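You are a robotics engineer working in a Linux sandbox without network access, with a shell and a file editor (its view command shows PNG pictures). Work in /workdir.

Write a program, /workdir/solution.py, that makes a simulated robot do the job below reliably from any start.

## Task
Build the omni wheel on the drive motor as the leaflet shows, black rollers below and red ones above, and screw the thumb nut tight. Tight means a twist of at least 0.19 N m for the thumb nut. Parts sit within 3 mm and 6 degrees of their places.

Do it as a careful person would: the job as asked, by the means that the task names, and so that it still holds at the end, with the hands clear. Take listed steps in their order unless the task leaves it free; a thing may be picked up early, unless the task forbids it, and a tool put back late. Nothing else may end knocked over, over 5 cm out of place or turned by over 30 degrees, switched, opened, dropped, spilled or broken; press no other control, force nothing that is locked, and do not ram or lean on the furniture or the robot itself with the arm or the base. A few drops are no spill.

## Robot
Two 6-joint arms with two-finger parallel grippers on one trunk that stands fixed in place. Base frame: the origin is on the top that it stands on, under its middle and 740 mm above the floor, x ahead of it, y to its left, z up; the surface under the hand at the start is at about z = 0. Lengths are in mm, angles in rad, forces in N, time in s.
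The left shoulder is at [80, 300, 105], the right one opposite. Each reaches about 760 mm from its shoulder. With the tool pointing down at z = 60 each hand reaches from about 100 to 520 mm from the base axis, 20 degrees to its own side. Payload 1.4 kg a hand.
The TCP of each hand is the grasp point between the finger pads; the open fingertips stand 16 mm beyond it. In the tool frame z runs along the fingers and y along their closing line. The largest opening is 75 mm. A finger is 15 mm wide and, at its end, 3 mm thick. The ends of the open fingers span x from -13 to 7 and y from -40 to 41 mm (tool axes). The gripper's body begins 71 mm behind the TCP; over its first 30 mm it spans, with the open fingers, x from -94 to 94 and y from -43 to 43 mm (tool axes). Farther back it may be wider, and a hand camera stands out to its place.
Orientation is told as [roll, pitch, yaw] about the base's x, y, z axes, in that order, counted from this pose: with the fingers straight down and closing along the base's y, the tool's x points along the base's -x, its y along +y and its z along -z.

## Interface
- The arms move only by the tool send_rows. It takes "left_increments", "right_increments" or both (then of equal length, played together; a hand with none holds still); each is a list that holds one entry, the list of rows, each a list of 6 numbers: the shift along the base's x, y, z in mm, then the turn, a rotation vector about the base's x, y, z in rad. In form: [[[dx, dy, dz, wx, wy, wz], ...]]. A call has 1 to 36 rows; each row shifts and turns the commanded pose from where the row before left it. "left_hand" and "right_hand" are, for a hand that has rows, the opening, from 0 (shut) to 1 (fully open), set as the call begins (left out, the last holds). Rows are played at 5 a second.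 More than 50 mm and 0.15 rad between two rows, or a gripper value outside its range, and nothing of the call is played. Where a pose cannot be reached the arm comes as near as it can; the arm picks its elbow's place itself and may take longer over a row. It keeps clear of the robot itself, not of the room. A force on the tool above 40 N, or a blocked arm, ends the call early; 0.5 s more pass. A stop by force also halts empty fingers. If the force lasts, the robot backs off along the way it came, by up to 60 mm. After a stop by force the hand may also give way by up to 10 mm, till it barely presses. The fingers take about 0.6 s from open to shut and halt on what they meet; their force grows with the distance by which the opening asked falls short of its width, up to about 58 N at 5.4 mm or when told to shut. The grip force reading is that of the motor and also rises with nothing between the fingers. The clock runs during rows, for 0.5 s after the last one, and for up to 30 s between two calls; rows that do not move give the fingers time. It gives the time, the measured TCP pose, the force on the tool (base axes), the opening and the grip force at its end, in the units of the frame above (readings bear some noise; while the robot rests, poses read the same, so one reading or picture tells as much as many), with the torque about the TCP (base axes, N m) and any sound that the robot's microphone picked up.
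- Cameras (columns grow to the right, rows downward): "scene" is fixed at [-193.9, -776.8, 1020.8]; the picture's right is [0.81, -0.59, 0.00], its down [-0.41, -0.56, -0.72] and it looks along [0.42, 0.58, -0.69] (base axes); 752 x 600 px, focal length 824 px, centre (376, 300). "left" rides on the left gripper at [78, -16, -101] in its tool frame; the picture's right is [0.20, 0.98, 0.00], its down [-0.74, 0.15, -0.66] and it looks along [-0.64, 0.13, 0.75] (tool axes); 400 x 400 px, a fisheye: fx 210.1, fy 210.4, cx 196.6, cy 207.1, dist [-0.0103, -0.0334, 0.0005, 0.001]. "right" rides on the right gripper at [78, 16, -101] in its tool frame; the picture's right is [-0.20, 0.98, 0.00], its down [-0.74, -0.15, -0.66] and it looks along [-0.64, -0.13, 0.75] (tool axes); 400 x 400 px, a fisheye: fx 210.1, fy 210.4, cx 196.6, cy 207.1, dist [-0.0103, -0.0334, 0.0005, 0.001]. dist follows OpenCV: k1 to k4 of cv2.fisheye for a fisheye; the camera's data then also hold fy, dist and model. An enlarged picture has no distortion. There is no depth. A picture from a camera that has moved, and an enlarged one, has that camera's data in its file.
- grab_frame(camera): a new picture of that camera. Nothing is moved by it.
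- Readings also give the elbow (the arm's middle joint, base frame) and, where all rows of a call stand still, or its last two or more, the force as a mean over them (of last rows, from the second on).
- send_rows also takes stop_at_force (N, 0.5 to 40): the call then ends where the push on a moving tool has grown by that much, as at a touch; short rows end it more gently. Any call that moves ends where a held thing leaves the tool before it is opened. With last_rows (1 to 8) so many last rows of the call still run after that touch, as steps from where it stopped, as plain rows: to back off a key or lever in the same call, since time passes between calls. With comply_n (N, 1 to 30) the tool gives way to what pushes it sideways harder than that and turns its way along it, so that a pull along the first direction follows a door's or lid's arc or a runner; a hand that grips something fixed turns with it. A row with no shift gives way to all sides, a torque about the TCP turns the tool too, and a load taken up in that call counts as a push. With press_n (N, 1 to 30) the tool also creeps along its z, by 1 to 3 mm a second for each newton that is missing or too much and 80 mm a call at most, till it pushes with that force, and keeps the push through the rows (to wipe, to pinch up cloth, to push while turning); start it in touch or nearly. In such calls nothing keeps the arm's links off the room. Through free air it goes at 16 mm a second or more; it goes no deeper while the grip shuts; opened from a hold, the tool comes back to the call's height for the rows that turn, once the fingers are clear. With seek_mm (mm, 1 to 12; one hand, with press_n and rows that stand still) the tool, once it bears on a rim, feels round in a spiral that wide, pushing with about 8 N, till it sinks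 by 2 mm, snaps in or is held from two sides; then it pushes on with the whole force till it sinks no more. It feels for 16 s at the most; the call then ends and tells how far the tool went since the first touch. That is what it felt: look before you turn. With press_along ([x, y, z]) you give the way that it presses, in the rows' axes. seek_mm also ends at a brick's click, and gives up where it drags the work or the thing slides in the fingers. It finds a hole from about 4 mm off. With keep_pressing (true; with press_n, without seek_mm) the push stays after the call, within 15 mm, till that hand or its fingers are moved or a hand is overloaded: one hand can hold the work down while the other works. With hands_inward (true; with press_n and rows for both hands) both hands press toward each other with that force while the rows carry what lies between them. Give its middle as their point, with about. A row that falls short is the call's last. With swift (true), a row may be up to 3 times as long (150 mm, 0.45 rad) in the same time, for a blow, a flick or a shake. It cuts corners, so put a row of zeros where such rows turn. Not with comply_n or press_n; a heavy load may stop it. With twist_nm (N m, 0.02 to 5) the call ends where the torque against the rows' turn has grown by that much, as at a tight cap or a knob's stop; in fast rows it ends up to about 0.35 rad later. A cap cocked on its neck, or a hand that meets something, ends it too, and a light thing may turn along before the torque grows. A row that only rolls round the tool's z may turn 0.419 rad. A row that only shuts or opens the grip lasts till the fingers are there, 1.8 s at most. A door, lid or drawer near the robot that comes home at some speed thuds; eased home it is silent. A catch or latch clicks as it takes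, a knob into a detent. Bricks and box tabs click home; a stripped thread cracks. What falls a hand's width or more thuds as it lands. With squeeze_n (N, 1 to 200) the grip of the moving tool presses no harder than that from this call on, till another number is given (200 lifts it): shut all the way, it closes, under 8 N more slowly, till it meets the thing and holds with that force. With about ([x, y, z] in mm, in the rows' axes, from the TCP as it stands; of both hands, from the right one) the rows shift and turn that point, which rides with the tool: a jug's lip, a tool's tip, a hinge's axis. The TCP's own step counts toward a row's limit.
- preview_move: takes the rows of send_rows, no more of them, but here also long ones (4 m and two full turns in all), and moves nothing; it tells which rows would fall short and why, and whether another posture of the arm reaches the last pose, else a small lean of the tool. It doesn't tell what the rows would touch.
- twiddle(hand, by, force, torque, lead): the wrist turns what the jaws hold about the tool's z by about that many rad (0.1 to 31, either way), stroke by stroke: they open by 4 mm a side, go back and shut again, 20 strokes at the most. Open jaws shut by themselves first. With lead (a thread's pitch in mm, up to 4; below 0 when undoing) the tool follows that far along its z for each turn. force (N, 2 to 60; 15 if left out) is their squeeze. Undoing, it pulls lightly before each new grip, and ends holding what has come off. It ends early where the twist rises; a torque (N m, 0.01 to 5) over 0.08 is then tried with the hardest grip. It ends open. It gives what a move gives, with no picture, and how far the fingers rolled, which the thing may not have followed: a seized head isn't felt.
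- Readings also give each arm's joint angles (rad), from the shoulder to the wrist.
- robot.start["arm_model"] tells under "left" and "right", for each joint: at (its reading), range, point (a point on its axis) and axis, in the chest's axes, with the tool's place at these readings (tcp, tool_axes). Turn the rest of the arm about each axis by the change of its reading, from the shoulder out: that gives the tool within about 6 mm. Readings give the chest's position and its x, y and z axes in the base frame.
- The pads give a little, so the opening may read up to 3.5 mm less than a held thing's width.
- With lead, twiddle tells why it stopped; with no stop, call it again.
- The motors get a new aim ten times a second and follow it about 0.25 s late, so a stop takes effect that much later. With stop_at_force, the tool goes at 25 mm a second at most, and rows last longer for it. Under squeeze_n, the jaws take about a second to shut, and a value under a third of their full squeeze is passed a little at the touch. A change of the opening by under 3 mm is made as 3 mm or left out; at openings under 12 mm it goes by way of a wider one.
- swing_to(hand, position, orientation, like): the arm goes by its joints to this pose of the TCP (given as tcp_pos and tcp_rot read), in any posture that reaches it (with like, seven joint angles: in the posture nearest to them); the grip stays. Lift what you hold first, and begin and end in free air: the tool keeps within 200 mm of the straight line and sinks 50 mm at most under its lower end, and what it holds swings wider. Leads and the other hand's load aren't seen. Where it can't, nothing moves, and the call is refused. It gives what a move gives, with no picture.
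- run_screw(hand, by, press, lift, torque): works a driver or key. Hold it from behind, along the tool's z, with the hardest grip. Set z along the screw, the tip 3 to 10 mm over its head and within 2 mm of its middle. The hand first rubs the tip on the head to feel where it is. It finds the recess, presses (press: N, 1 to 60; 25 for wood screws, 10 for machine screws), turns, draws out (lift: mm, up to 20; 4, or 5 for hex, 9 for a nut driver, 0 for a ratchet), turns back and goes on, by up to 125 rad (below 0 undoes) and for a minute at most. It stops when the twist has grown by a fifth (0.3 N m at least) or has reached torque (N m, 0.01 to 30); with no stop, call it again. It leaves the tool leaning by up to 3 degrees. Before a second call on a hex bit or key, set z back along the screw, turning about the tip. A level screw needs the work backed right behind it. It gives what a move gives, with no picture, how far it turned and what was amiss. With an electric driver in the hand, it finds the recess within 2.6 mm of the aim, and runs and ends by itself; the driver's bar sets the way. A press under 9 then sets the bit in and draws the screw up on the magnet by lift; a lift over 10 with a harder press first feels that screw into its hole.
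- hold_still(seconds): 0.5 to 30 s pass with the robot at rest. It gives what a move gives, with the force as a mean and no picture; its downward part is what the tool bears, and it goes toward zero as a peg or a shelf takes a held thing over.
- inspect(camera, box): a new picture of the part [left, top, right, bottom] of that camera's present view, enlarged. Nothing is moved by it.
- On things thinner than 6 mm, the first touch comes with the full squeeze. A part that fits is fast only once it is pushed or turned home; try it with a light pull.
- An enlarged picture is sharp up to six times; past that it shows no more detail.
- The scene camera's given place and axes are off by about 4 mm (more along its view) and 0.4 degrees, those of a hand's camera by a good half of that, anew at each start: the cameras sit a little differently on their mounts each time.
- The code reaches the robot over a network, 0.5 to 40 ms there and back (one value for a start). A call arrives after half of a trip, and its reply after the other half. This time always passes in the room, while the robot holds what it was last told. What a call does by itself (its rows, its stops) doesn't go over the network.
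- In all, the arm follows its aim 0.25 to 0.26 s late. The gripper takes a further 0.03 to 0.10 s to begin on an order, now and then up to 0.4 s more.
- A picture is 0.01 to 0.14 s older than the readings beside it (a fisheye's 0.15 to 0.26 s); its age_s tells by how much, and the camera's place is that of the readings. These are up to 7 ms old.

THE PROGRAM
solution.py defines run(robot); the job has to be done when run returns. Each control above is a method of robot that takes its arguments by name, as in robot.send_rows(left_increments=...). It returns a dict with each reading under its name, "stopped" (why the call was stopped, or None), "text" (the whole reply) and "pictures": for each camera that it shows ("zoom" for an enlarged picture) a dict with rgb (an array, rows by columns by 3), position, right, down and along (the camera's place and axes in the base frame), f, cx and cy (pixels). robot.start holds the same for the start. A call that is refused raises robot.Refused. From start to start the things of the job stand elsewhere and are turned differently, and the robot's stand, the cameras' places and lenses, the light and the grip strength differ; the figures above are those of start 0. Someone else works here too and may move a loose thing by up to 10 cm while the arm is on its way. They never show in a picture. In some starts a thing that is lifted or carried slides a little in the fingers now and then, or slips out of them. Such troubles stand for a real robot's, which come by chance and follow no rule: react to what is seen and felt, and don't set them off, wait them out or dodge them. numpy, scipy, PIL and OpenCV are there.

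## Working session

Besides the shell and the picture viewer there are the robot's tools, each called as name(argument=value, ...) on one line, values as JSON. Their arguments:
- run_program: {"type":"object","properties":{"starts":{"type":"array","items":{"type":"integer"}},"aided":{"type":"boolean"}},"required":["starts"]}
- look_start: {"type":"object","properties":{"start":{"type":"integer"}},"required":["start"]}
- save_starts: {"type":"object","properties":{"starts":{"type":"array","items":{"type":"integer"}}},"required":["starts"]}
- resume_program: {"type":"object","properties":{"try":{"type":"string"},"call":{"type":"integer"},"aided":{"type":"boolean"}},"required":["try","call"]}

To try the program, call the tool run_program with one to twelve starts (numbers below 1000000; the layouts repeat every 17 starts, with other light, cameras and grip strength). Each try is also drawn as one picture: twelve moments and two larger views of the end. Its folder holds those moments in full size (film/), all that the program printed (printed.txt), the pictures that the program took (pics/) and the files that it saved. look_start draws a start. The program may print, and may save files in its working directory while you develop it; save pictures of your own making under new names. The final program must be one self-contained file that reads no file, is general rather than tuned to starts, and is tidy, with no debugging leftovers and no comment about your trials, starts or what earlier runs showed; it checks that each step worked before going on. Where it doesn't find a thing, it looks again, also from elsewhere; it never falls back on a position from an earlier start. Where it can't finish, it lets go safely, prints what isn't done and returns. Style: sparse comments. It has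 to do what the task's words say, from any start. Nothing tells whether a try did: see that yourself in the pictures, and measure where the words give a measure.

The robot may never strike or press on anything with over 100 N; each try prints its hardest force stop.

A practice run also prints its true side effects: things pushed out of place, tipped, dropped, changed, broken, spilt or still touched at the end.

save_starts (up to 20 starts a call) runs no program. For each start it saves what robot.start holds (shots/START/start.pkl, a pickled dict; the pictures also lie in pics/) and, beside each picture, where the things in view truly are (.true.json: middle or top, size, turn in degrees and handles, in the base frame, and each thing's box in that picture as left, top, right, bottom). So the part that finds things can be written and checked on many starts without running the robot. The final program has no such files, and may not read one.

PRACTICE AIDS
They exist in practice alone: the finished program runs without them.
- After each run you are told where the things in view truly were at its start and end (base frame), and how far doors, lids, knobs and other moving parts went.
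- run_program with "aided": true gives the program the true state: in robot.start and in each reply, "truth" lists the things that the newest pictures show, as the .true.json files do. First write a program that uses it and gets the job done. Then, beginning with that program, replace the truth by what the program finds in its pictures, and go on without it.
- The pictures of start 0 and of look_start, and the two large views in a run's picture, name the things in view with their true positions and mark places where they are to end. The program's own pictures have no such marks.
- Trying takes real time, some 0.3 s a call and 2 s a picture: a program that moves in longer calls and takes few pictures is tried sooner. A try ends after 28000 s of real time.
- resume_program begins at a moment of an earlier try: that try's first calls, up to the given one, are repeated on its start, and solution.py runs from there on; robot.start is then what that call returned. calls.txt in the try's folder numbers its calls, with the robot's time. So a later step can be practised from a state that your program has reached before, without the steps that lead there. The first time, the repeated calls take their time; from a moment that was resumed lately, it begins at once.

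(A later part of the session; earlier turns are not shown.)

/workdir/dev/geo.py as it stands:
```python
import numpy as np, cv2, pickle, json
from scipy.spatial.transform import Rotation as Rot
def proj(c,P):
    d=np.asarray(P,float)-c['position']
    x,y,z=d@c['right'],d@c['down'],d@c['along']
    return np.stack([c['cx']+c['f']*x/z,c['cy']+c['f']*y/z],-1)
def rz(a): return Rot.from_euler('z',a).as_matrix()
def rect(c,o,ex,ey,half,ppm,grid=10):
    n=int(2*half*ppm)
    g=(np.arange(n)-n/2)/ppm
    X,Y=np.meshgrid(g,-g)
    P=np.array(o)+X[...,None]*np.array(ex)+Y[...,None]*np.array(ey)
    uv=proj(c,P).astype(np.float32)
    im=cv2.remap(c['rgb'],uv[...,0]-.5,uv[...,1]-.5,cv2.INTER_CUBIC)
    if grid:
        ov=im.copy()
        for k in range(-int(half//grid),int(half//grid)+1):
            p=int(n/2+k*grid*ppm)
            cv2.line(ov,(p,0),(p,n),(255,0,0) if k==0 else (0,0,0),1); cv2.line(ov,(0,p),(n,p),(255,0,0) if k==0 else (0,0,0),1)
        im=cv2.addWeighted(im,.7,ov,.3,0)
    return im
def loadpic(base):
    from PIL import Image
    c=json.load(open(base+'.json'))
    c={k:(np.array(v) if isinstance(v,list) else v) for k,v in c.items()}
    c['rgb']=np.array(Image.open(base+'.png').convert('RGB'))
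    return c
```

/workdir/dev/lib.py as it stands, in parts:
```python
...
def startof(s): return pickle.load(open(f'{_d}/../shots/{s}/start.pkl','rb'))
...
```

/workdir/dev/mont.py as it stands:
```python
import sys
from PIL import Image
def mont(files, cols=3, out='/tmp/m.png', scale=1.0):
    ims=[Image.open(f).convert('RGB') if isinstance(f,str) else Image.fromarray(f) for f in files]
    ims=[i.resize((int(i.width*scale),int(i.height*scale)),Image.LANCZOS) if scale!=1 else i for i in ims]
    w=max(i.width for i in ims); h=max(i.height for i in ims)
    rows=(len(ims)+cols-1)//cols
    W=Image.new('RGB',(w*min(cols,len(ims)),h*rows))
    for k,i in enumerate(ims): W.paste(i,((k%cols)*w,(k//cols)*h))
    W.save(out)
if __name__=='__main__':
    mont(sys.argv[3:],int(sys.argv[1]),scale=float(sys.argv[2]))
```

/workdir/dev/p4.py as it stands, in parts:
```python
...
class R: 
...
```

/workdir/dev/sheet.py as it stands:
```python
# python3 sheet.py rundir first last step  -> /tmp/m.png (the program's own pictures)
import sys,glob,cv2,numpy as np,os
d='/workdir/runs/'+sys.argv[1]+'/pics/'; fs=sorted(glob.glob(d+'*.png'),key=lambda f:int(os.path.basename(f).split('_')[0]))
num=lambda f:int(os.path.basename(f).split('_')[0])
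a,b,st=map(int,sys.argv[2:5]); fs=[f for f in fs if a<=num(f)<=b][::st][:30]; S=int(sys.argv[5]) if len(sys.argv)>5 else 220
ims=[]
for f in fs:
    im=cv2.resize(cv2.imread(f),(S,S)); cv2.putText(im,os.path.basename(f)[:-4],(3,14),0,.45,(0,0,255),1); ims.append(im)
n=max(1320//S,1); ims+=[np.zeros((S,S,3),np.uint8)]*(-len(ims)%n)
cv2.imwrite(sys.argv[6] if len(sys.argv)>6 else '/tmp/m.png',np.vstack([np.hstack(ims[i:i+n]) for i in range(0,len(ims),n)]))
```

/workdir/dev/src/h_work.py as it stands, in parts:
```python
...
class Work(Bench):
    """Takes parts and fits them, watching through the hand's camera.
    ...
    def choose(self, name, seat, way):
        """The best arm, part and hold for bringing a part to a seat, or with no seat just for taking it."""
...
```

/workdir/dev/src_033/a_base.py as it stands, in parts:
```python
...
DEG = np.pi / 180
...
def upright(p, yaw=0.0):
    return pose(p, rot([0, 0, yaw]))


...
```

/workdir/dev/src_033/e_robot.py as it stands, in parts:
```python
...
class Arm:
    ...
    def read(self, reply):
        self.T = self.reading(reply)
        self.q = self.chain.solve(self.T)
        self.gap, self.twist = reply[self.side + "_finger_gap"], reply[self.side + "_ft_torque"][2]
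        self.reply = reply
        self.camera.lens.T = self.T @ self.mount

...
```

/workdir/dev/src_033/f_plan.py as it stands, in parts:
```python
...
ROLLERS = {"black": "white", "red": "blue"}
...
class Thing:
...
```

View /tmp/a.png

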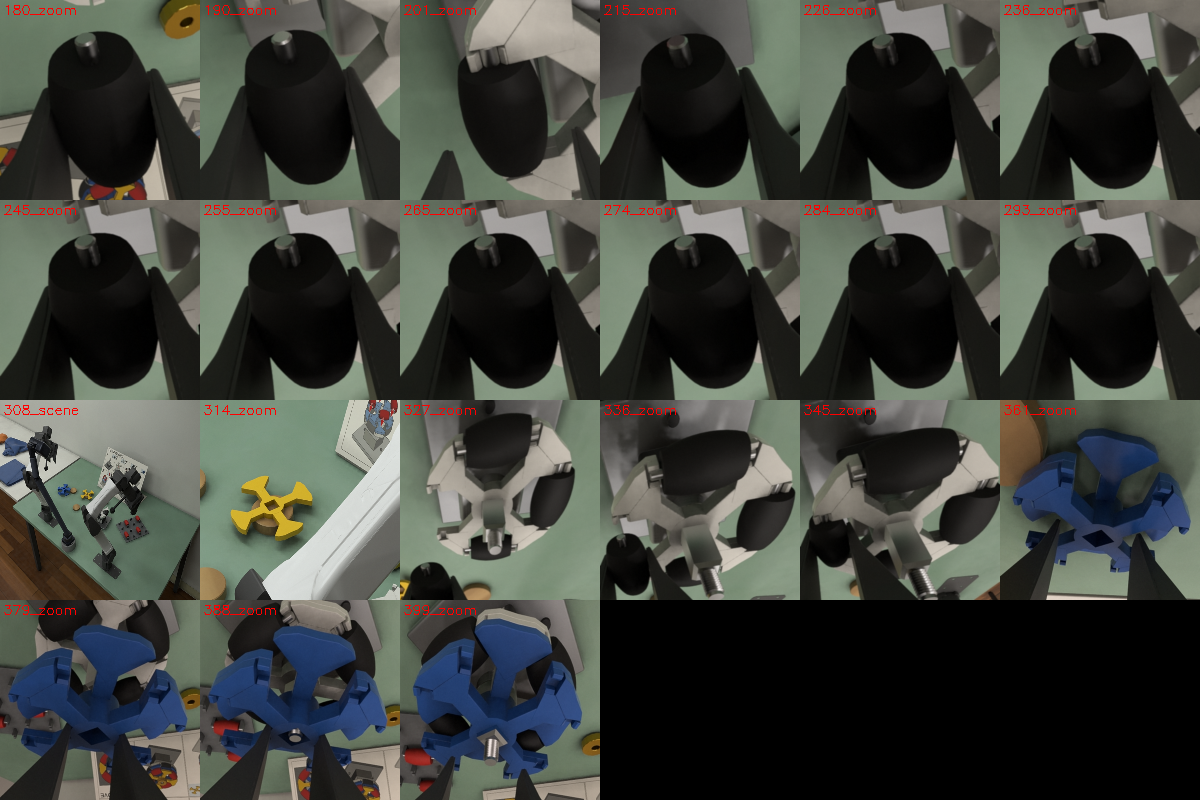

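View /tmp/b.png

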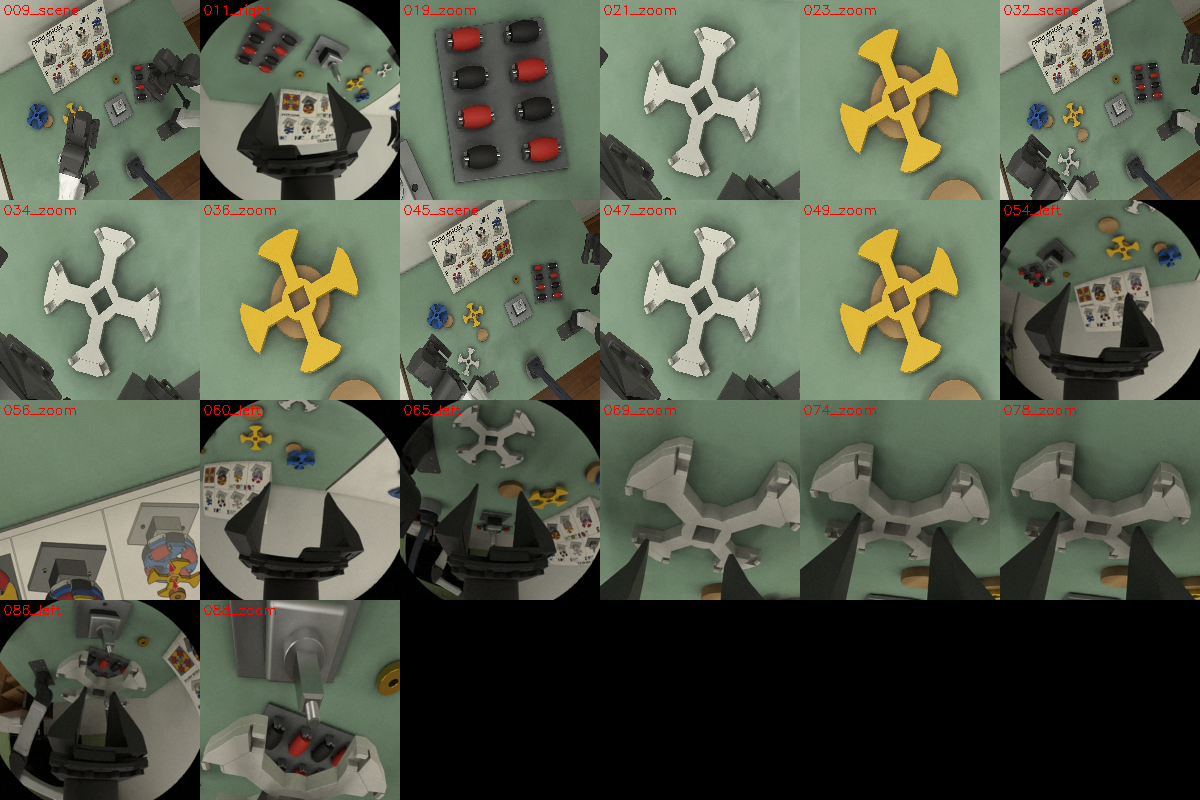

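```bash
cd /workdir; python3 dev/sheet.py 033_start204 226 262 1 220 /tmp/a.png; cd dev; cat p5.py | head -50
```

```text
# plans from the surveyed poses of earlier runs, jittered
from lib import *
import sys,glob
exec(open('p4.py').read().split('for s in map')[0])
rng=np.random.default_rng(1)
for a_ in sys.argv[2:]:
  d=glob.glob('../runs/'+a_)[0]; s=int(a_.split('start')[1])%17
  f=sorted(glob.glob(d+'/survey*.pkl'),key=lambda x:int(x.split('survey')[-1][:-4]))[0]
  M,th=pickle.load(open(f,'rb'))
  for k in range(int(sys.argv[1])):
    r=R(); r.start=startof(s); w=Work(r); t0=time.time()
    J=lambda: pose(np.r_[rng.normal(0,8*(k>0),2),0]); Jr=J()
    w.motor=J()@M; w.things=[Thing(n,(Jr if n in('rack','black','red') else J() if n!='mast' else I4)@T,n in ROLLERS) for n,T in th]
    for a in w.arms: a.q=a.aloft(-25,320); a.T=a.chain.forward(a.q)
    out=[]; again=0
    while w.due():
        n=w.due(); p=w.next_plan(n,w.free_seats(n))
        if p.seat is None:
            out.append(n+'>TABLE'+('' if p.arm else '!!!')); again+=1
            if p.arm: w.things.remove(p.thing)
            if again>2 or not p.arm: w.wheel.append(Thing(n,w.free_seats(n)[0]))
            else:
                P=np.concatenate([apply(T,sh.skin(8)) for sh,T in w.parts()]); S=np.array([(x,y,14*(n in ROLLERS)) for x in range(120,481,30) for y in range(-300,301,30)])
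                S=S[cKDTree(P).query(S)[0]>(47 if n in ROLLERS else 80)]; w.things.append(Thing(n,upright(S[(norm(S-[250,0,0])+rng.uniform(0,60,len(S))).argmin()],rng.uniform(0,3))))
            continue
        w.arm=a=p.arm; G=p.thing.T@p.turn@p.tool; again=0
        c1=clr([t.part for t in w.group(p.thing)],G,OPENING[n][0])
        w.things.remove(p.thing)
        w.wheel.append(Thing(n,p.seat))
        out.append('%s%s%.0f/%.0f'%(n[:2],a.side[0].upper(),np.arcsin(-p.tool[2,0])/DEG,p.cost)+('[c%.0f]'%c1[1] if c1[1]<16 else ''))
    print(a_[-3:],s,*out,'%.0fs'%(time.time()-t0),flush=True)
```

View /tmp/a.png

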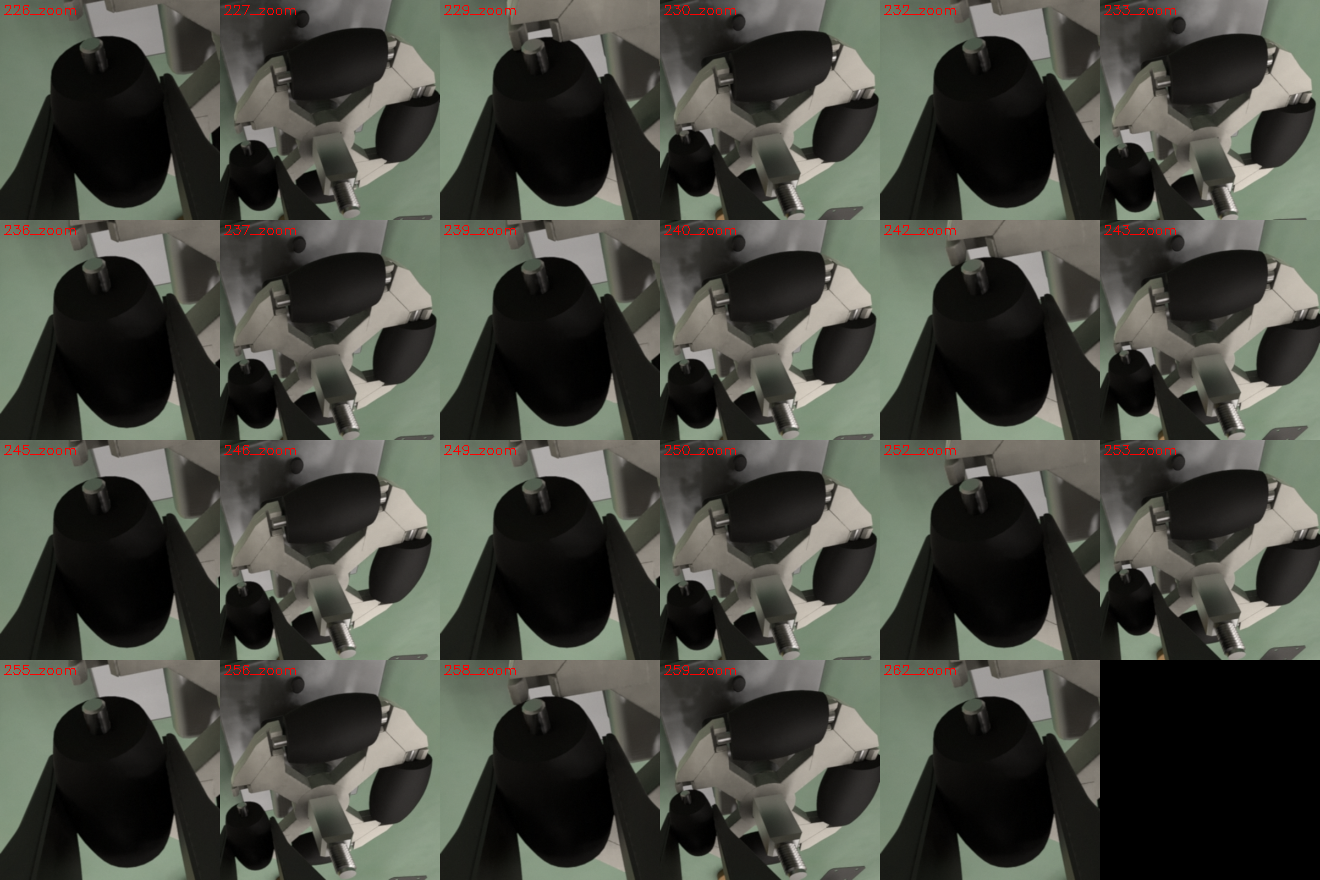

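```bash
cd /workdir/dev; sed -n 1,12p p4.py; cat > rm.py <<'EOF'
from lib import *
import sys
exec(open('p4.py').read().split('for s in map')[0])
r=R(); r.start=startof(13); w=Work(r); w.motor=upright([300,-50,0]); base=list(w.things)
name=sys.argv[1]; ways=sys.argv[2].split(',')
for a in w.arms: a.leeway=int(sys.argv[3])
print('rows x, cols y; digits = yaws of 3 that can be taken')
ys=range(140,481,20); print('   ',*['%3d'%y for y in ys])
for x in range(260,39,-20):
    row=[]
    for y in ys:
        if np.hypot(x-80,y-300)<90: row.append('  .'); continue
        n=0
        for yaw in (0,30,60):
            w.things=base+[Thing(name,upright([x,y,14*(name in ROLLERS)],yaw*DEG*(2 if name in ROLLERS else 1)))]
            n+=any(w.choose(name,None,way).arm for way in ways)
        row.append('%3d'%n)
    print('%3d'%x,*row,flush=True)
EOF
(timeout 500 python3 rm.py white white 6 > /tmp/r1.txt &  timeout 500 python3 rm.py white white 0 > /tmp/r2.txt; wait); cat /tmp/r1.txt /tmp/r2.txt
```

```text
# offline planning check with clearances of the camera/body (true poses)
from lib import *
import sys
class R: 
    Refused=KeyError
def clr(parts,T,gap):
    P=np.concatenate([apply(L,s.skin(2)) for s,L in parts]); tr=cKDTree(P)
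    fine=hand_points(gap); d=tr.query(apply(T,fine))[0]; far=norm(fine)>75
    return d[~far].min(), min(d[far].min(),apply(T,fine[far])[:,2].min())
for s in map(int,sys.argv[1:]):
    r=R(); r.start=startof(s); w=Work(r); L=layout(s); t0=time.time()
    for n,T in L:
rows x, cols y; digits = yaws of 3 that can be taken
    140 160 180 200 220 240 260 280 300 320 340 360 380 400 420 440 460 480
260   3   3   3   3   3   3   3   3   3   3   3   3   3   3   3   3   3   3
240   3   3   3   3   3   3   3   3   3   3   3   3   3   3   3   3   3   3
220   3   3   3   3   3   3   3   3   3   3   3   3   3   3   3   3   3   3
200   3   3   3   3   3   3   3   3   3   3   3   3   3   3   3   3   3   3
180   3   3   3   3   3   3   3   3   3   2   2   3   3   3   3   3   3   3
160   3   3   3   3   3   2   .   .   .   .   .   2   3   3   3   3   3   3
140   3   3   3   3   3   .   .   .   .   .   .   .   0   3   3   3   3   3
120   3   3   3   3   .   .   .   .   .   .   .   .   .   2   3   3   3   3
100   3   3   3   3   .   .   .   .   .   .   .   .   .   0   2   3   3   3
 80   3   3   3   2   .   .   .   .   .   .   .   .   .   0   2   3   3   3
 60   3   3   3   2   .   .   .   .   .   .   .   .   .   0   3   3   3   3
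 40   3   3   3   0   .   .   .   .   .   .   .   .   .   0   2   3   3   3
rows x, cols y; digits = yaws of 3 that can be taken
    140 160 180 200 220 240 260 280 300 320 340 360 380 400 420 440 460 480
260   3   3   3   3   3   3   3   3   3   3   3   3   3   3   3   3   3   3
240   3   3   3   3   3   3   3   3   3   3   3   3   3   3   3   3   3   3
220   3   3   3   3   3   3   3   3   3   3   3   3   3   3   3   3   3   3
200   3   3   3   3   3   3   3   3   3   3   3   3   3   3   3   3   3   3
180   3   3   3   3   3   3   3   2   0   1   2   3   3   3   3   3   3   3
160   3   3   3   3   3   1   .   .   .   .   .   0   2   3   3   3   3   3
140   3   3   3   3   3   .   .   .   .   .   .   .   0   2   3   3   3   3
120   3   3   3   3   .   .   .   .   .   .   .   .   .   0   3   3   3   3
100   3   3   3   3   .   .   .   .   .   .   .   .   .   0   2   3   3   3
 80   3   3   3   2   .   .   .   .   .   .   .   .   .   0   1   3   3   3
 60   3   3   1   1   .   .   .   .   .   .   .   .   .   0   0   3   3   3
 40   3   3   2   0   .   .   .   .   .   .   .   .   .   0   1   3   3   3
```

```bash
cd /workdir/runs; python3 - <<'EOF'
import glob,re,numpy as np
out=[]
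for d in sorted(glob.glob('02[346]_start*')+glob.glob('030_start*')):
    if 'nut is tight.' not in open(d+'/printed.txt').read() or 'Not done' in open(d+'/printed.txt').read(): continue
    strokes=[]
    for l in open(d+'/log.txt'):
        if l.startswith('stroke'): strokes.append([])
        if l.startswith('twist') and strokes: strokes[-1].append(float(l.split()[2]))
    strokes=[s for s in strokes if s]
    free=[t for s in strokes[:-2] for t in s] or strokes[0]
    out.append((max(strokes[-1]),np.median(free),max(strokes[-1])-np.median(free),d))
a=np.array([o[:3] for o in out]); print(len(out),'peak',a[:,0].min(),np.median(a[:,0]),a[:,0].max(),'free',a[:,1].min(),np.median(a[:,1]),a[:,1].max(),'rise',a[:,2].min().round(2),np.median(a[:,2]).round(2))
print(sorted(out,key=lambda o:o[2])[:4])
EOF
```

```text
44 peak 0.43 0.455 0.92 free 0.1 0.12 0.14 rise 0.3 0.33
[(0.43, np.float64(0.13), np.float64(0.3), '024_start134'), (0.44, np.float64(0.135), np.float64(0.305), '026_start163'), (0.43, np.float64(0.125), np.float64(0.305), '030_start142'), (0.44, np.float64(0.13), np.float64(0.31), '024_start117')]
```

run_program(starts=[211,212,213,214,215,216,217,218,219,220,231,236])

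```text
start 211: the program ran to its end; ended at 949 s after 673 calls; force stops 0; side effects: none; picture: runs/034_start211/film.png
truly, at the start (base frame, mm): drive motor middle [322.0, 116.0, 72.0], turned 7.0 degrees; white star plate middle [399.0, 451.0, 6.0], turned 131.0 degrees; blue star plate middle [200.0, 374.0, 14.0], turned -81.0 degrees; yellow star plate middle [464.0, 264.0, 18.0], turned -93.0 degrees; black roller middle [310.0, -141.0, 22.0], turned -117.0 degrees; black roller middle [314.0, -244.0, 22.0], turned -117.0 degrees; black roller middle [400.0, -186.0, 22.0], turned -117.0 degrees; black roller middle [404.0, -289.0, 22.0], turned -117.0 degrees; red roller middle [270.0, -221.0, 22.0], turned -117.0 degrees; red roller middle [355.0, -163.0, 22.0], turned -117.0 degrees; red roller middle [359.0, -266.0, 22.0], turned -117.0 degrees; red roller middle [444.0, -208.0, 22.0], turned -117.0 degrees; thumb nut middle [467.0, 36.0, 8.0], turned -155.0 degrees; round block middle [464.0, 264.0, 7.0], turned -93.0 degrees; roller rack middle [357.0, -215.0, 13.0], turned -117.0 degrees; round block middle [300.0, 390.0, 7.0], turned -90.0 degrees
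truly, at the end (base frame, mm): drive motor middle [322.0, 116.0, 72.0], turned 7.0 degrees; white star plate middle [321.0, 116.0, 86.0], turned -173.0 degrees; blue star plate middle [321.0, 116.0, 106.0], turned -83.0 degrees; yellow star plate middle [321.0, 116.0, 124.0], turned -83.0 degrees; black roller middle [328.0, 70.0, 89.0], turned 8.0 degrees; black roller middle [367.0, 122.0, 89.0], turned -83.0 degrees; black roller middle [316.0, 161.0, 89.0], turned -172.0 degrees; black roller middle [276.0, 110.0, 89.0], turned -83.0 degrees; red roller middle [350.0, 153.0, 117.0], turned -38.0 degrees; red roller middle [358.0, 89.0, 117.0], turned -128.0 degrees; red roller middle [285.0, 144.0, 117.0], turned -128.0 degrees; red roller middle [293.0, 80.0, 117.0], turned -38.0 degrees; thumb nut middle [322.0, 116.0, 135.0], turned -25.0 degrees; round block middle [300.0, 390.0, 7.0], turned -90.0 degrees; round block middle [260.0, 240.0, 7.0], turned -90.0 degrees; roller rack middle [358.0, -215.0, 13.0], turned -117.0 degrees
Setback: the white lies elsewhere
The wheel is built and the nut is tight.

start 212: the program ran to its end; ended at 953 s after 675 calls; force stops 0; side effects: none; picture: runs/034_start212/film.png
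truly, at the start (base frame, mm): drive motor middle [338.0, -104.0, 72.0], turned 17.0 degrees; white star plate middle [154.0, -15.0, 6.0], turned -102.0 degrees; blue star plate middle [257.0, 284.0, 24.0], turned 173.0 degrees; yellow star plate middle [458.0, 207.0, 18.0], turned -79.0 degrees; black roller middle [268.0, -274.0, 22.0], turned -105.0 degrees; black roller middle [293.0, -374.0, 22.0], turned -105.0 degrees; black roller middle [364.0, -300.0, 22.0], turned -105.0 degrees; black roller middle [389.0, -400.0, 22.0], turned -105.0 degrees; red roller middle [244.0, -361.0, 22.0], turned -105.0 degrees; red roller middle [316.0, -287.0, 22.0], turned -105.0 degrees; red roller middle [341.0, -387.0, 22.0], turned -105.0 degrees; red roller middle [413.0, -313.0, 22.0], turned -105.0 degrees; thumb nut middle [377.0, 34.0, 8.0], turned -171.0 degrees; roller rack middle [329.0, -337.0, 13.0], turned -105.0 degrees; round block middle [458.0, 207.0, 7.0], turned -79.0 degrees; round block middle [269.0, 236.0, 7.0], turned -58.0 degrees
truly, at the end (base frame, mm): drive motor middle [338.0, -104.0, 72.0], turned 16.0 degrees; white star plate middle [338.0, -104.0, 86.0], turned -73.0 degrees; blue star plate middle [338.0, -104.0, 106.0], turned -164.0 degrees; yellow star plate middle [338.0, -105.0, 124.0], turned -164.0 degrees; black roller middle [351.0, -148.0, 89.0], turned -163.0 degrees; black roller middle [324.0, -60.0, 89.0], turned 17.0 degrees; black roller middle [294.0, -118.0, 89.0], turned -73.0 degrees; black roller middle [382.0, -91.0, 89.0], turned -73.0 degrees; red roller middle [317.0, -144.0, 117.0], turned -29.0 degrees; red roller middle [298.0, -82.0, 117.0], turned -118.0 degrees; red roller middle [361.0, -63.0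, 117.0], turned -29.0 degrees; red roller middle [378.0, -126.0, 117.0], turned 61.0 degrees; thumb nut middle [338.0, -104.0, 135.0], turned -65.0 degrees; roller rack middle [323.0, -336.0, 13.0], turned -106.0 degrees; round block middle [269.0, 236.0, 7.0], turned -58.0 degrees; round block middle [310.0, 140.0, 7.0], turned -90.0 degrees
Setback: the blue lies elsewhere
The wheel is built and the nut is tight.

start 213: the program ran to its end; ended at 951 s after 717 calls; force stops 0; side effects: none; picture: runs/034_start213/film.png
truly, at the start (base frame, mm): drive motor middle [364.0, 22.0, 72.0], turned -72.0 degrees; white star plate middle [273.0, 182.0, 14.0], turned 102.0 degrees; blue star plate middle [206.0, 479.0, 14.0], turned 134.0 degrees; yellow star plate middle [433.0, 226.0, 18.0], turned -67.0 degrees; black roller middle [251.0, -253.0, 22.0], turned -57.0 degrees; black roller middle [342.0, -302.0, 22.0], turned -57.0 degrees; black roller middle [335.0, -199.0, 22.0], turned -57.0 degrees; black roller middle [426.0, -247.0, 22.0], turned -57.0 degrees; red roller middle [300.0, -329.0, 22.0], turned -57.0 degrees; red roller middle [293.0, -226.0, 22.0], turned -57.0 degrees; red roller middle [384.0, -274.0, 22.0], turned -57.0 degrees; red roller middle [377.0, -172.0, 22.0], turned -57.0 degrees; thumb nut middle [485.0, 40.0, 8.0], turned 7.0 degrees; round block middle [433.0, 226.0, 7.0], turned -67.0 degrees; roller rack middle [339.0, -250.0, 13.0], turned -57.0 degrees; round block middle [310.0, 240.0, 7.0], turned -90.0 degrees
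truly, at the end (base frame, mm): drive motor middle [364.0, 22.0, 72.0], turned -72.0 degrees; white star plate middle [364.0, 22.0, 86.0], turned 18.0 degrees; blue star plate middle [364.0, 22.0, 106.0], turned 18.0 degrees; yellow star plate middle [364.0, 22.0, 124.0], turned 17.0 degrees; black roller middle [377.0, -21.0, 89.0], turned 18.0 degrees; black roller middle [320.0, 8.0, 89.0], turned 108.0 degrees; black roller middle [350.0, 66.0, 89.0], turned 18.0 degrees; red roller middle [323.0, 44.0, 117.0], turned 62.0 degrees; red roller middle [385.0, 63.0, 117.0], turned -28.0 degrees; red roller middle [404.0, 1.0, 117.0], turned 63.0 degrees; red roller middle [343.0, -18.0, 117.0], turned -28.0 degrees; thumb nut middle [364.0, 22.0, 135.0], turned 105.0 degrees; round block middle [244.0, 399.0, 7.0], turned -111.0 degrees; roller rack middle [338.0, -250.0, 13.0], turned -57.0 degrees; round block middle [310.0, 240.0, 7.0], turned -90.0 degrees; round block middle [437.0, 225.0, 7.0], turned -67.0 degrees
Setback: the motor lies elsewhere
The wheel is built and the nut is tight.

start 214: the program ran to its end; ended at 1065 s after 763 calls; force stops 0; side effects: none; picture: runs/034_start214/film.png
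truly, at the start (base frame, mm): drive motor middle [481.0, 47.0, 72.0], turned 103.0 degrees; white star plate middle [413.0, -182.0, 6.0], turned -49.0 degrees; blue star plate middle [694.0, 124.0, 14.0], turned 43.0 degrees; yellow star plate middle [666.0, -149.0, 18.0], turned -172.0 degrees; black roller middle [231.0, -28.0, 22.0], turned -166.0 degrees; black roller middle [155.0, -99.0, 22.0], turned -166.0 degrees; black roller middle [255.0, -125.0, 22.0], turned -166.0 degrees; black roller middle [180.0, -196.0, 22.0], turned -166.0 degrees; red roller middle [143.0, -50.0, 22.0], turned -166.0 degrees; red roller middle [243.0, -77.0, 22.0], turned -166.0 degrees; red roller middle [167.0, -147.0, 22.0], turned -166.0 degrees; red roller middle [267.0, -174.0, 22.0], turned -166.0 degrees; thumb nut middle [536.0, -201.0, 8.0], turned -72.0 degrees; wheel leaflet middle [439.0, -389.0, 133.0], turned 179.0 degrees; roller rack middle [205.0, -112.0, 13.0], turned -166.0 degrees; round block middle [666.0, -149.0, 7.0], turned -172.0 degrees
truly, at the end (base frame, mm): drive motor middle [481.0, 47.0, 72.0], turned 103.0 degrees; white star plate middle [481.0, 47.0, 86.0], turned -77.0 degrees; blue star plate middle [481.0, 47.0, 106.0], turned 12.0 degrees; yellow star plate middle [481.0, 47.0, 124.0], turned -168.0 degrees; black roller middle [470.0, 92.0, 89.0], turned 13.0 degrees; black roller middle [526.0, 57.0, 89.0], turned 103.0 degrees; black roller middle [490.0, 3.0, 89.0], turned -167.0 degrees; black roller middle [437.0, 37.0, 89.0], turned -77.0 degrees; red roller middle [506.0, 85.0, 117.0], turned -33.0 degrees; red roller middle [519.0, 22.0, 117.0], turned -123.0 degrees; red roller middle [456.0, 9.0, 117.0], turned -33.0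 degrees; red roller middle [442.0, 72.0, 117.0], turned -122.0 degrees; thumb nut middle [481.0, 47.0, 135.0], turned 9.0 degrees; wheel leaflet middle [439.0, -389.0, 133.0], turned 179.0 degrees; roller rack middle [205.0, -112.0, 13.0], turned -166.0 degrees
The wheel is built and the nut is tight.

start 215: the program ran to its end; ended at 948 s after 748 calls; force stops 0; side effects: none; picture: runs/034_start215/film.png
truly, at the start (base frame, mm): drive motor middle [332.0, -3.0, 72.0], turned 67.0 degrees; white star plate middle [224.0, 261.0, 17.0], turned 50.0 degrees; blue star plate middle [263.0, 486.0, 14.0], turned -42.0 degrees; yellow star plate middle [421.0, 244.0, 18.0], turned -122.0 degrees; black roller middle [201.0, -155.0, 22.0], turned -88.0 degrees; black roller middle [254.0, -243.0, 22.0], turned -88.0 degrees; black roller middle [301.0, -151.0, 22.0], turned -88.0 degrees; black roller middle [353.0, -240.0, 22.0], turned -88.0 degrees; red roller middle [204.0, -245.0, 22.0], turned -88.0 degrees; red roller middle [251.0, -153.0, 22.0], turned -88.0 degrees; red roller middle [304.0, -241.0, 22.0], turned -88.0 degrees; red roller middle [351.0, -150.0, 22.0], turned -88.0 degrees; thumb nut middle [479.0, 117.0, 8.0], turned 110.0 degrees; round block middle [421.0, 244.0, 7.0], turned -122.0 degrees; round block middle [267.0, 244.0, 7.0], turned -106.0 degrees; round block middle [274.0, 392.0, 7.0], turned -79.0 degrees
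truly, at the end (base frame, mm): drive motor middle [332.0, -3.0, 72.0], turned 67.0 degrees; white star plate middle [332.0, -3.0, 86.0], turned -24.0 degrees; blue star plate middle [332.0, -3.0, 106.0], turned 156.0 degrees; yellow star plate middle [332.0, -3.0, 124.0], turned 156.0 degrees; black roller middle [374.0, -21.0, 89.0], turned -114.0 degrees; black roller middle [290.0, 15.0, 89.0], turned 66.0 degrees; black roller middle [313.0, -45.0, 89.0], turned 156.0 degrees; black roller middle [350.0, 39.0, 89.0], turned -24.0 degrees; red roller middle [375.0, 14.0, 117.0], turned -69.0 degrees; red roller middle [316.0, 40.0, 117.0], turned -159.0 degrees; red roller middle [349.0, -45.0, 117.0], turned 21.0 degrees; red roller middle [289.0, -19.0, 117.0], turned -69.0 degrees; thumb nut middle [332.0, -3.0, 135.0], turned 149.0 degrees; round block middle [274.0, 392.0, 7.0], turned -79.0 degrees; round block middle [267.0, 244.0, 7.0], turned -106.0 degrees; roller rack middle [275.0, -197.0, 13.0], turned -88.0 degrees
Setback: stopped in row 6 (left hand): the held thing left the tool; the commanded pose is now the measured one
The wheel is built and the nut is tight.

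start 216: the program ran to its end; ended at 1086 s after 751 calls; force stops 0; side effects: none; picture: runs/034_start216/film.png
truly, at the start (base frame, mm): drive motor middle [346.0, -3.0, 72.0], turned 58.0 degrees; white star plate middle [330.0, 167.0, 19.0], turned -92.0 degrees; blue star plate middle [306.0, 385.0, 24.0], turned -6.0 degrees; yellow star plate middle [470.0, 249.0, 18.0], turned -97.0 degrees; black roller middle [316.0, -188.0, 22.0], turned -107.0 degrees; black roller middle [337.0, -289.0, 22.0], turned -107.0 degrees; black roller middle [411.0, -217.0, 22.0], turned -107.0 degrees; black roller middle [433.0, -318.0, 22.0], turned -107.0 degrees; red roller middle [290.0, -274.0, 22.0], turned -107.0 degrees; red roller middle [364.0, -203.0, 22.0], turned -107.0 degrees; red roller middle [385.0, -303.0, 22.0], turned -107.0 degrees; red roller middle [459.0, -232.0, 22.0], turned -107.0 degrees; thumb nut middle [497.0, 109.0, 8.0], turned 38.0 degrees; roller rack middle [375.0, -253.0, 13.0], turned -107.0 degrees; round block middle [470.0, 249.0, 7.0], turned -97.0 degrees; round block middle [341.0, 198.0, 7.0], turned -82.0 degrees
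truly, at the end (base frame, mm): drive motor middle [346.0, -3.0, 72.0], turned 58.0 degrees; white star plate middle [346.0, -3.0, 86.0], turned -33.0 degrees; blue star plate middle [346.0, -3.0, 106.0], turned -123.0 degrees; yellow star plate middle [346.0, -3.0, 124.0], turned 148.0 degrees; black roller middle [371.0, 36.0, 89.0], turned -33.0 degrees; black roller middle [322.0, -41.0, 89.0], turned 147.0 degrees; black roller middle [385.0, -28.0, 89.0], turned -123.0 degrees; black roller middle [307.0, 22.0, 89.0], turned 57.0 degrees; red roller middle [336.0, 42.0, 117.0], turned -168.0 degrees; red roller middle [356.0, -48.0, 117.0], turned -168.0 degrees; red roller middle [391.0, 7.0, 117.0], turned -78.0 degrees; red roller middle [301.0, -13.0, 117.0], turned -78.0 degrees; thumb nut middle [346.0, -3.0, 135.0], turned 118.0 degrees; round block middle [259.0, 367.0, 7.0], turned -124.0 degrees; roller rack middle [374.0, -253.0, 13.0], turned -107.0 degrees; round block middle [341.0, 198.0, 7.0], turned -82.0 degrees
The wheel is built and the nut is tight.

start 217: the program ran to its end; ended at 1043 s after 750 calls; force stops 0; side effects: none; picture: runs/034_start217/film.png
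truly, at the start (base frame, mm): drive motor middle [273.0, -50.0, 72.0], turned 90.0 degrees; white star plate middle [189.0, 310.0, 6.0], turned -174.0 degrees; blue star plate middle [455.0, 383.0, 23.0], turned -82.0 degrees; yellow star plate middle [368.0, 198.0, 18.0], turned -91.0 degrees; black roller middle [259.0, -200.0, 22.0], turned -111.0 degrees; black roller middle [274.0, -302.0, 22.0], turned -111.0 degrees; black roller middle [352.0, -236.0, 22.0], turned -111.0 degrees; black roller middle [367.0, -337.0, 22.0], turned -111.0 degrees; red roller middle [227.0, -284.0, 22.0], turned -111.0 degrees; red roller middle [306.0, -218.0, 22.0], turned -111.0 degrees; red roller middle [320.0, -320.0, 22.0], turned -111.0 degrees; red roller middle [399.0, -253.0, 22.0], turned -111.0 degrees; thumb nut middle [411.0, -108.0, 8.0], turned -144.0 degrees; round block middle [410.0, 343.0, 7.0], turned -79.0 degrees; round block middle [368.0, 198.0, 7.0], turned -91.0 degrees; roller rack middle [313.0, -269.0, 13.0], turned -111.0 degrees
truly, at the end (base frame, mm): drive motor middle [273.0, -50.0, 72.0], turned 90.0 degrees; white star plate middle [273.0, -50.0, 86.0], turned 0.0 degrees; blue star plate middle [273.0, -50.0, 106.0], turned 180.0 degrees; yellow star plate middle [273.0, -51.0, 124.0], turned 180.0 degrees; black roller middle [319.0, -51.0, 89.0], turned -90.0 degrees; black roller middle [227.0, -50.0, 89.0], turned -90.0 degrees; black roller middle [272.0, -4.0, 89.0], turned 179.0 degrees; black roller middle [272.0, -96.0, 89.0], turned 179.0 degrees; red roller middle [305.0, -83.0, 117.0], turned -135.0 degrees; red roller middle [241.0, -83.0, 117.0], turned -45.0 degrees; red roller middle [241.0, -18.0, 117.0], turned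 -135.0 degrees; red roller middle [306.0, -18.0, 117.0], turned -45.0 degrees; thumb nut middle [273.0, -50.0, 135.0], turned -42.0 degrees; roller rack middle [312.0, -268.0, 13.0], turned -111.0 degrees; round block middle [409.0, 342.0, 7.0], turned -79.0 degrees; round block middle [260.0, 190.0, 7.0], turned -90.0 degrees
Setback: the white lies elsewhere
Setback: the white lies elsewhere
Setback: the motor lies elsewhere
The wheel is built and the nut is tight.

start 218: the program ran to its end; ended at 969 s after 689 calls; force stops 0; side effects: none; picture: runs/034_start218/film.png
truly, at the start (base frame, mm): drive motor middle [289.0, -93.0, 72.0], turned 15.0 degrees; white star plate middle [166.0, 99.0, 6.0], turned -153.0 degrees; blue star plate middle [227.0, 303.0, 22.0], turned 7.0 degrees; yellow star plate middle [503.0, 133.0, 18.0], turned -88.0 degrees; black roller middle [348.0, -232.0, 22.0], turned -94.0 degrees; black roller middle [391.0, -325.0, 22.0], turned -94.0 degrees; black roller middle [448.0, -239.0, 22.0], turned -94.0 degrees; black roller middle [491.0, -332.0, 22.0], turned -94.0 degrees; red roller middle [342.0, -322.0, 22.0], turned -94.0 degrees; red roller middle [398.0, -236.0, 22.0], turned -94.0 degrees; red roller middle [441.0, -329.0, 22.0], turned -94.0 degrees; red roller middle [498.0, -243.0, 22.0], turned -94.0 degrees; thumb nut middle [550.0, 32.0, 8.0], turned -90.0 degrees; roller rack middle [420.0, -282.0, 13.0], turned -94.0 degrees; round block middle [292.0, 297.0, 7.0], turned -70.0 degrees; round block middle [310.0, 140.0, 7.0], turned -90.0 degrees
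truly, at the end (base frame, mm): drive motor middle [289.0, -93.0, 72.0], turned 15.0 degrees; white star plate middle [289.0, -93.0, 86.0], turned -75.0 degrees; blue star plate middle [289.0, -93.0, 106.0], turned -75.0 degrees; yellow star plate middle [289.0, -93.0, 124.0], turned -165.0 degrees; black roller middle [301.0, -137.0, 89.0], turned 15.0 degrees; black roller middle [278.0, -49.0, 89.0], turned 15.0 degrees; black roller middle [245.0, -105.0, 89.0], turned 105.0 degrees; black roller middle [334.0, -81.0, 89.0], turned 105.0 degrees; red roller middle [267.0, -132.0, 117.0], turned 150.0 degrees; red roller middle [250.0, -70.0, 117.0], turned -120.0 degrees; red roller middle [312.0, -53.0, 117.0], turned -30.0 degrees; red roller middle [329.0, -116.0, 117.0], turned -120.0 degrees; thumb nut middle [289.0, -93.0, 135.0], turned -54.0 degrees; round block middle [292.0, 297.0, 7.0], turned -70.0 degrees; roller rack middle [418.0, -282.0, 13.0], turned -94.0 degrees; round block middle [310.0, 140.0, 7.0], turned -90.0 degrees
The wheel is built and the nut is tight.

start 219: the program ran to its end; ended at 1246 s after 916 calls; force stops 0; side effects: none; picture: runs/034_start219/film.png
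truly, at the start (base frame, mm): drive motor middle [456.0, -13.0, 72.0], turned 49.0 degrees; white star plate middle [143.0, 29.0, 6.0], turned -11.0 degrees; blue star plate middle [420.0, 429.0, 23.0], turned 174.0 degrees; yellow star plate middle [452.0, 205.0, 18.0], turned -81.0 degrees; black roller middle [392.0, -170.0, 22.0], turned -97.0 degrees; black roller middle [431.0, -266.0, 22.0], turned -97.0 degrees; black roller middle [492.0, -182.0, 22.0], turned -97.0 degrees; black roller middle [531.0, -278.0, 22.0], turned -97.0 degrees; red roller middle [382.0, -260.0, 22.0], turned -97.0 degrees; red roller middle [442.0, -176.0, 22.0], turned -97.0 degrees; red roller middle [481.0, -272.0, 22.0], turned -97.0 degrees; red roller middle [541.0, -188.0, 22.0], turned -97.0 degrees; thumb nut middle [278.0, 35.0, 8.0], turned -143.0 degrees; round block middle [310.0, 240.0, 7.0], turned -90.0 degrees; round block middle [452.0, 205.0, 7.0], turned -81.0 degrees; roller rack middle [462.0, -224.0, 13.0], turned -97.0 degrees
truly, at the end (base frame, mm): drive motor middle [456.0, -13.0, 72.0], turned 49.0 degrees; white star plate middle [456.0, -14.0, 86.0], turned -41.0 degrees; blue star plate middle [456.0, -13.0, 106.0], turned 139.0 degrees; yellow star plate middle [456.0, -13.0, 124.0], turned 138.0 degrees; black roller middle [486.0, 22.0, 89.0], turned -41.0 degrees; black roller middle [491.0, -43.0, 89.0], turned 49.0 degrees; black roller middle [421.0, 16.0, 89.0], turned -131.0 degrees; black roller middle [426.0, -48.0, 89.0], turned 139.0 degrees; red roller middle [502.0, -10.0, 117.0], turned -85.0 degrees; red roller middle [459.0, -59.0, 117.0], turned -176.0 degrees; red roller middle [453.0, 33.0, 117.0], turned -176.0 degrees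; red roller middle [410.0, -16.0, 117.0], turned -86.0 degrees; thumb nut middle [456.0, -13.0, 135.0], turned -53.0 degrees; round block middle [365.0, 428.0, 7.0], turned -98.0 degrees; round block middle [310.0, 240.0, 7.0], turned -90.0 degrees; round block middle [448.0, 209.0, 7.0], turned -81.0 degrees
Setback: the black lies elsewhere
Setback: the motor lies elsewhere
Setback: the motor lies elsewhere
Setback: the motor lies elsewhere
The wheel is built and the nut is tight.

start 220: the program ran to its end; ended at 1035 s after 744 calls; force stops 0; side effects: none; picture: runs/034_start220/film.png
truly, at the start (base frame, mm): drive motor middle [348.0, 52.0, 72.0], turned 153.0 degrees; white star plate middle [186.0, 137.0, 6.0], turned -90.0 degrees; blue star plate middle [205.0, 422.0, 23.0], turned -33.0 degrees; yellow star plate middle [442.0, 227.0, 18.0], turned -83.0 degrees; black roller middle [280.0, -142.0, 22.0], turned -77.0 degrees; black roller middle [349.0, -218.0, 22.0], turned -77.0 degrees; black roller middle [378.0, -120.0, 22.0], turned -77.0 degrees; black roller middle [446.0, -196.0, 22.0], turned -77.0 degrees; red roller middle [300.0, -229.0, 22.0], turned -77.0 degrees; red roller middle [329.0, -131.0, 22.0], turned -77.0 degrees; red roller middle [398.0, -207.0, 22.0], turned -77.0 degrees; red roller middle [426.0, -108.0, 22.0], turned -77.0 degrees; thumb nut middle [577.0, -188.0, 8.0], turned -140.0 degrees; round block middle [442.0, 227.0, 7.0], turned -83.0 degrees; round block middle [310.0, 240.0, 7.0], turned -90.0 degrees; roller rack middle [364.0, -169.0, 13.0], turned -77.0 degrees
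truly, at the end (base frame, mm): drive motor middle [348.0, 52.0, 72.0], turned 153.0 degrees; white star plate middle [347.0, 52.0, 86.0], turned -27.0 degrees; blue star plate middle [348.0, 52.0, 106.0], turned -116.0 degrees; yellow star plate middle [347.0, 52.0, 124.0], turned -117.0 degrees; black roller middle [368.0, 93.0, 89.0], turned -27.0 degrees; black roller middle [307.0, 73.0, 89.0], turned 63.0 degrees; black roller middle [327.0, 10.0, 89.0], turned 153.0 degrees; black roller middle [388.0, 31.0, 89.0], turned 63.0 degrees; red roller middle [333.0, 96.0, 117.0], turned 19.0 degrees; red roller middle [391.0, 67.0, 117.0], turned -72.0 degrees; red roller middle [305.0, 37.0, 117.0], turned 109.0 degrees; red roller middle [362.0, 9.0, 117.0], turned -161.0 degrees; thumb nut middle [348.0, 52.0, 135.0], turned -91.0 degrees; round block middle [249.0, 391.0, 7.0], turned -97.0 degrees; round block middle [310.0, 240.0, 7.0], turned -90.0 degrees; roller rack middle [363.0, -169.0, 13.0], turned -77.0 degrees
Setback: the blue is out of sight
The wheel is built and the nut is tight.

start 231: the program ran to its end; ended at 1130 s after 838 calls; force stops 0; side effects: none; picture: runs/034_start231/film.png
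truly, at the start (base frame, mm): drive motor middle [481.0, 47.0, 72.0], turned 103.0 degrees; white star plate middle [413.0, -182.0, 6.0], turned -49.0 degrees; blue star plate middle [694.0, 124.0, 14.0], turned 43.0 degrees; yellow star plate middle [666.0, -149.0, 18.0], turned -172.0 degrees; black roller middle [231.0, -28.0, 22.0], turned -166.0 degrees; black roller middle [155.0, -99.0, 22.0], turned -166.0 degrees; black roller middle [255.0, -125.0, 22.0], turned -166.0 degrees; black roller middle [180.0, -196.0, 22.0], turned -166.0 degrees; red roller middle [143.0, -50.0, 22.0], turned -166.0 degrees; red roller middle [243.0, -77.0, 22.0], turned -166.0 degrees; red roller middle [167.0, -147.0, 22.0], turned -166.0 degrees; red roller middle [267.0, -174.0, 22.0], turned -166.0 degrees; thumb nut middle [536.0, -201.0, 8.0], turned -72.0 degrees; wheel leaflet middle [439.0, -389.0, 133.0], turned 179.0 degrees; roller rack middle [205.0, -112.0, 13.0], turned -166.0 degrees; round block middle [666.0, -149.0, 7.0], turned -172.0 degrees
truly, at the end (base frame, mm): drive motor middle [481.0, 47.0, 72.0], turned 103.0 degrees; white star plate middle [481.0, 47.0, 86.0], turned 13.0 degrees; blue star plate middle [481.0, 47.0, 106.0], turned 13.0 degrees; yellow star plate middle [481.0, 47.0, 124.0], turned -167.0 degrees; black roller middle [470.0, 92.0, 89.0], turned 13.0 degrees; black roller middle [525.0, 57.0, 89.0], turned -77.0 degrees; black roller middle [491.0, 2.0, 89.0], turned -167.0 degrees; black roller middle [435.0, 37.0, 89.0], turned -77.0 degrees; red roller middle [505.0, 85.0, 117.0], turned -32.0 degrees; red roller middle [519.0, 23.0, 117.0], turned -122.0 degrees; red roller middle [457.0, 8.0, 117.0], turned -32.0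 degrees; red roller middle [441.0, 71.0, 117.0], turned 58.0 degrees; thumb nut middle [481.0, 47.0, 135.0], turned 13.0 degrees; wheel leaflet middle [439.0, -389.0, 133.0], turned 179.0 degrees; roller rack middle [205.0, -112.0, 13.0], turned -166.0 degrees
Setback: no blue part is in sight and in reach
Setback: no blue part is in sight and in reach
Setback: stopped in row 8 (left hand): the held thing left the tool; the commanded pose is now the measured one
The wheel is built and the nut is tight.

start 236: the program ran to its end; ended at 1180 s after 875 calls; force stops 0; side effects: none; picture: runs/034_start236/film.png
truly, at the start (base frame, mm): drive motor middle [456.0, -13.0, 72.0], turned 49.0 degrees; white star plate middle [143.0, 29.0, 6.0], turned -11.0 degrees; blue star plate middle [420.0, 429.0, 23.0], turned 174.0 degrees; yellow star plate middle [452.0, 205.0, 18.0], turned -81.0 degrees; black roller middle [392.0, -170.0, 22.0], turned -97.0 degrees; black roller middle [431.0, -266.0, 22.0], turned -97.0 degrees; black roller middle [492.0, -182.0, 22.0], turned -97.0 degrees; black roller middle [531.0, -278.0, 22.0], turned -97.0 degrees; red roller middle [382.0, -260.0, 22.0], turned -97.0 degrees; red roller middle [442.0, -176.0, 22.0], turned -97.0 degrees; red roller middle [481.0, -272.0, 22.0], turned -97.0 degrees; red roller middle [541.0, -188.0, 22.0], turned -97.0 degrees; thumb nut middle [278.0, 35.0, 8.0], turned -143.0 degrees; round block middle [310.0, 240.0, 7.0], turned -90.0 degrees; round block middle [452.0, 205.0, 7.0], turned -81.0 degrees; roller rack middle [462.0, -224.0, 13.0], turned -97.0 degrees
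truly, at the end (base frame, mm): drive motor middle [456.0, -13.0, 72.0], turned 49.0 degrees; white star plate middle [457.0, -13.0, 86.0], turned 48.0 degrees; blue star plate middle [456.0, -13.0, 106.0], turned 139.0 degrees; yellow star plate middle [457.0, -13.0, 124.0], turned -131.0 degrees; black roller middle [426.0, -48.0, 89.0], turned 138.0 degrees; black roller middle [491.0, -44.0, 89.0], turned -132.0 degrees; black roller middle [422.0, 17.0, 89.0], turned -132.0 degrees; black roller middle [488.0, 21.0, 89.0], turned 138.0 degrees; red roller middle [502.0, -10.0, 117.0], turned -87.0 degrees; red roller middle [460.0, -59.0, 117.0], turned -176.0 degrees; red roller middle [453.0, 33.0, 117.0], turned -177.0 degrees; red roller middle [410.0, -16.0, 117.0], turned -87.0 degrees; thumb nut middle [456.0, -13.0, 135.0], turned -63.0 degrees; round block middle [365.0, 427.0, 7.0], turned -99.0 degrees; round block middle [310.0, 240.0, 7.0], turned -90.0 degrees; round block middle [452.0, 205.0, 7.0], turned -81.0 degrees
Setback: stopped in row 7 (right hand): the held thing left the tool; the commanded pose is now the measured one
Setback: the black needs another hold
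Setback: the black lies elsewhere
Setback: the hand does not get to the black
Setback: the motor lies elsewhere
Setback: the motor lies elsewhere
Setback: the motor lies elsewhere
The wheel is built and the nut is tight.
```

```bash
cd /workdir; cmp solution.py dev/final_033.py && echo same; cat > dev/drop.py <<'EOF'
# the pictures around the first re-survey (scene picture after the start) of each run
import sys,glob,cv2,numpy as np,os
S=190; rows=[]
for run in sys.argv[1:]:
    fs=sorted(glob.glob(f'/workdir/runs/{run}/pics/*.png'),key=lambda f:int(os.path.basename(f).split('_')[0]))
    ks=[k for k,f in enumerate(fs) if f.endswith('scene.png') and int(os.path.basename(f).split('_')[0])>20]
    print(run,[os.path.basename(fs[k]) for k in ks]); k=ks[-1] if run.endswith('231') else ks[0]
    ims=[]
    for f in fs[k-3:k+4]:
        im=cv2.resize(cv2.imread(f),(S,S)); cv2.putText(im,run[-3:]+' '+os.path.basename(f)[:-4],(3,14),0,.45,(0,0,255),1); ims.append(im)
    rows.append(np.hstack(ims))
cv2.imwrite('/tmp/a.png',np.vstack(rows))
EOF
python3 dev/drop.py 033_start201 033_start207 034_start215 034_start231 034_start236; grep grab_frame runs/034_start213/calls.txt | awk '{printf "%s@%s ", $1, $2}' | cut -c1-300; python3 dev/sheet.py 034_start213 225 290 3 190 /tmp/b.png
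```

```text
same
033_start201 ['063_scene.png']
033_start207 ['246_scene.png']
034_start215 ['521_scene.png']
034_start231 ['285_scene.png', '295_scene.png', '331_scene.png']
034_start236 ['045_scene.png', '238_scene.png', '284_scene.png']
7@10.2 8@10.9 9@12.7 14@22.8 28@31.2 35@38.3 46@54.6 52@64.0 77@88.6 92@108.0 119@137.2 134@156.4 153@177.3 167@198.7 189@223.3 206@243.5 233@270.8 246@289.9 279@331.4 292@350.9 319@383.4 334@402.8 355@426.1 368@444.9 387@466.1 398@479.6 425@511.4 441@533.5 466@557.6 481@579.5 513@611.6 518@625.3 52
```

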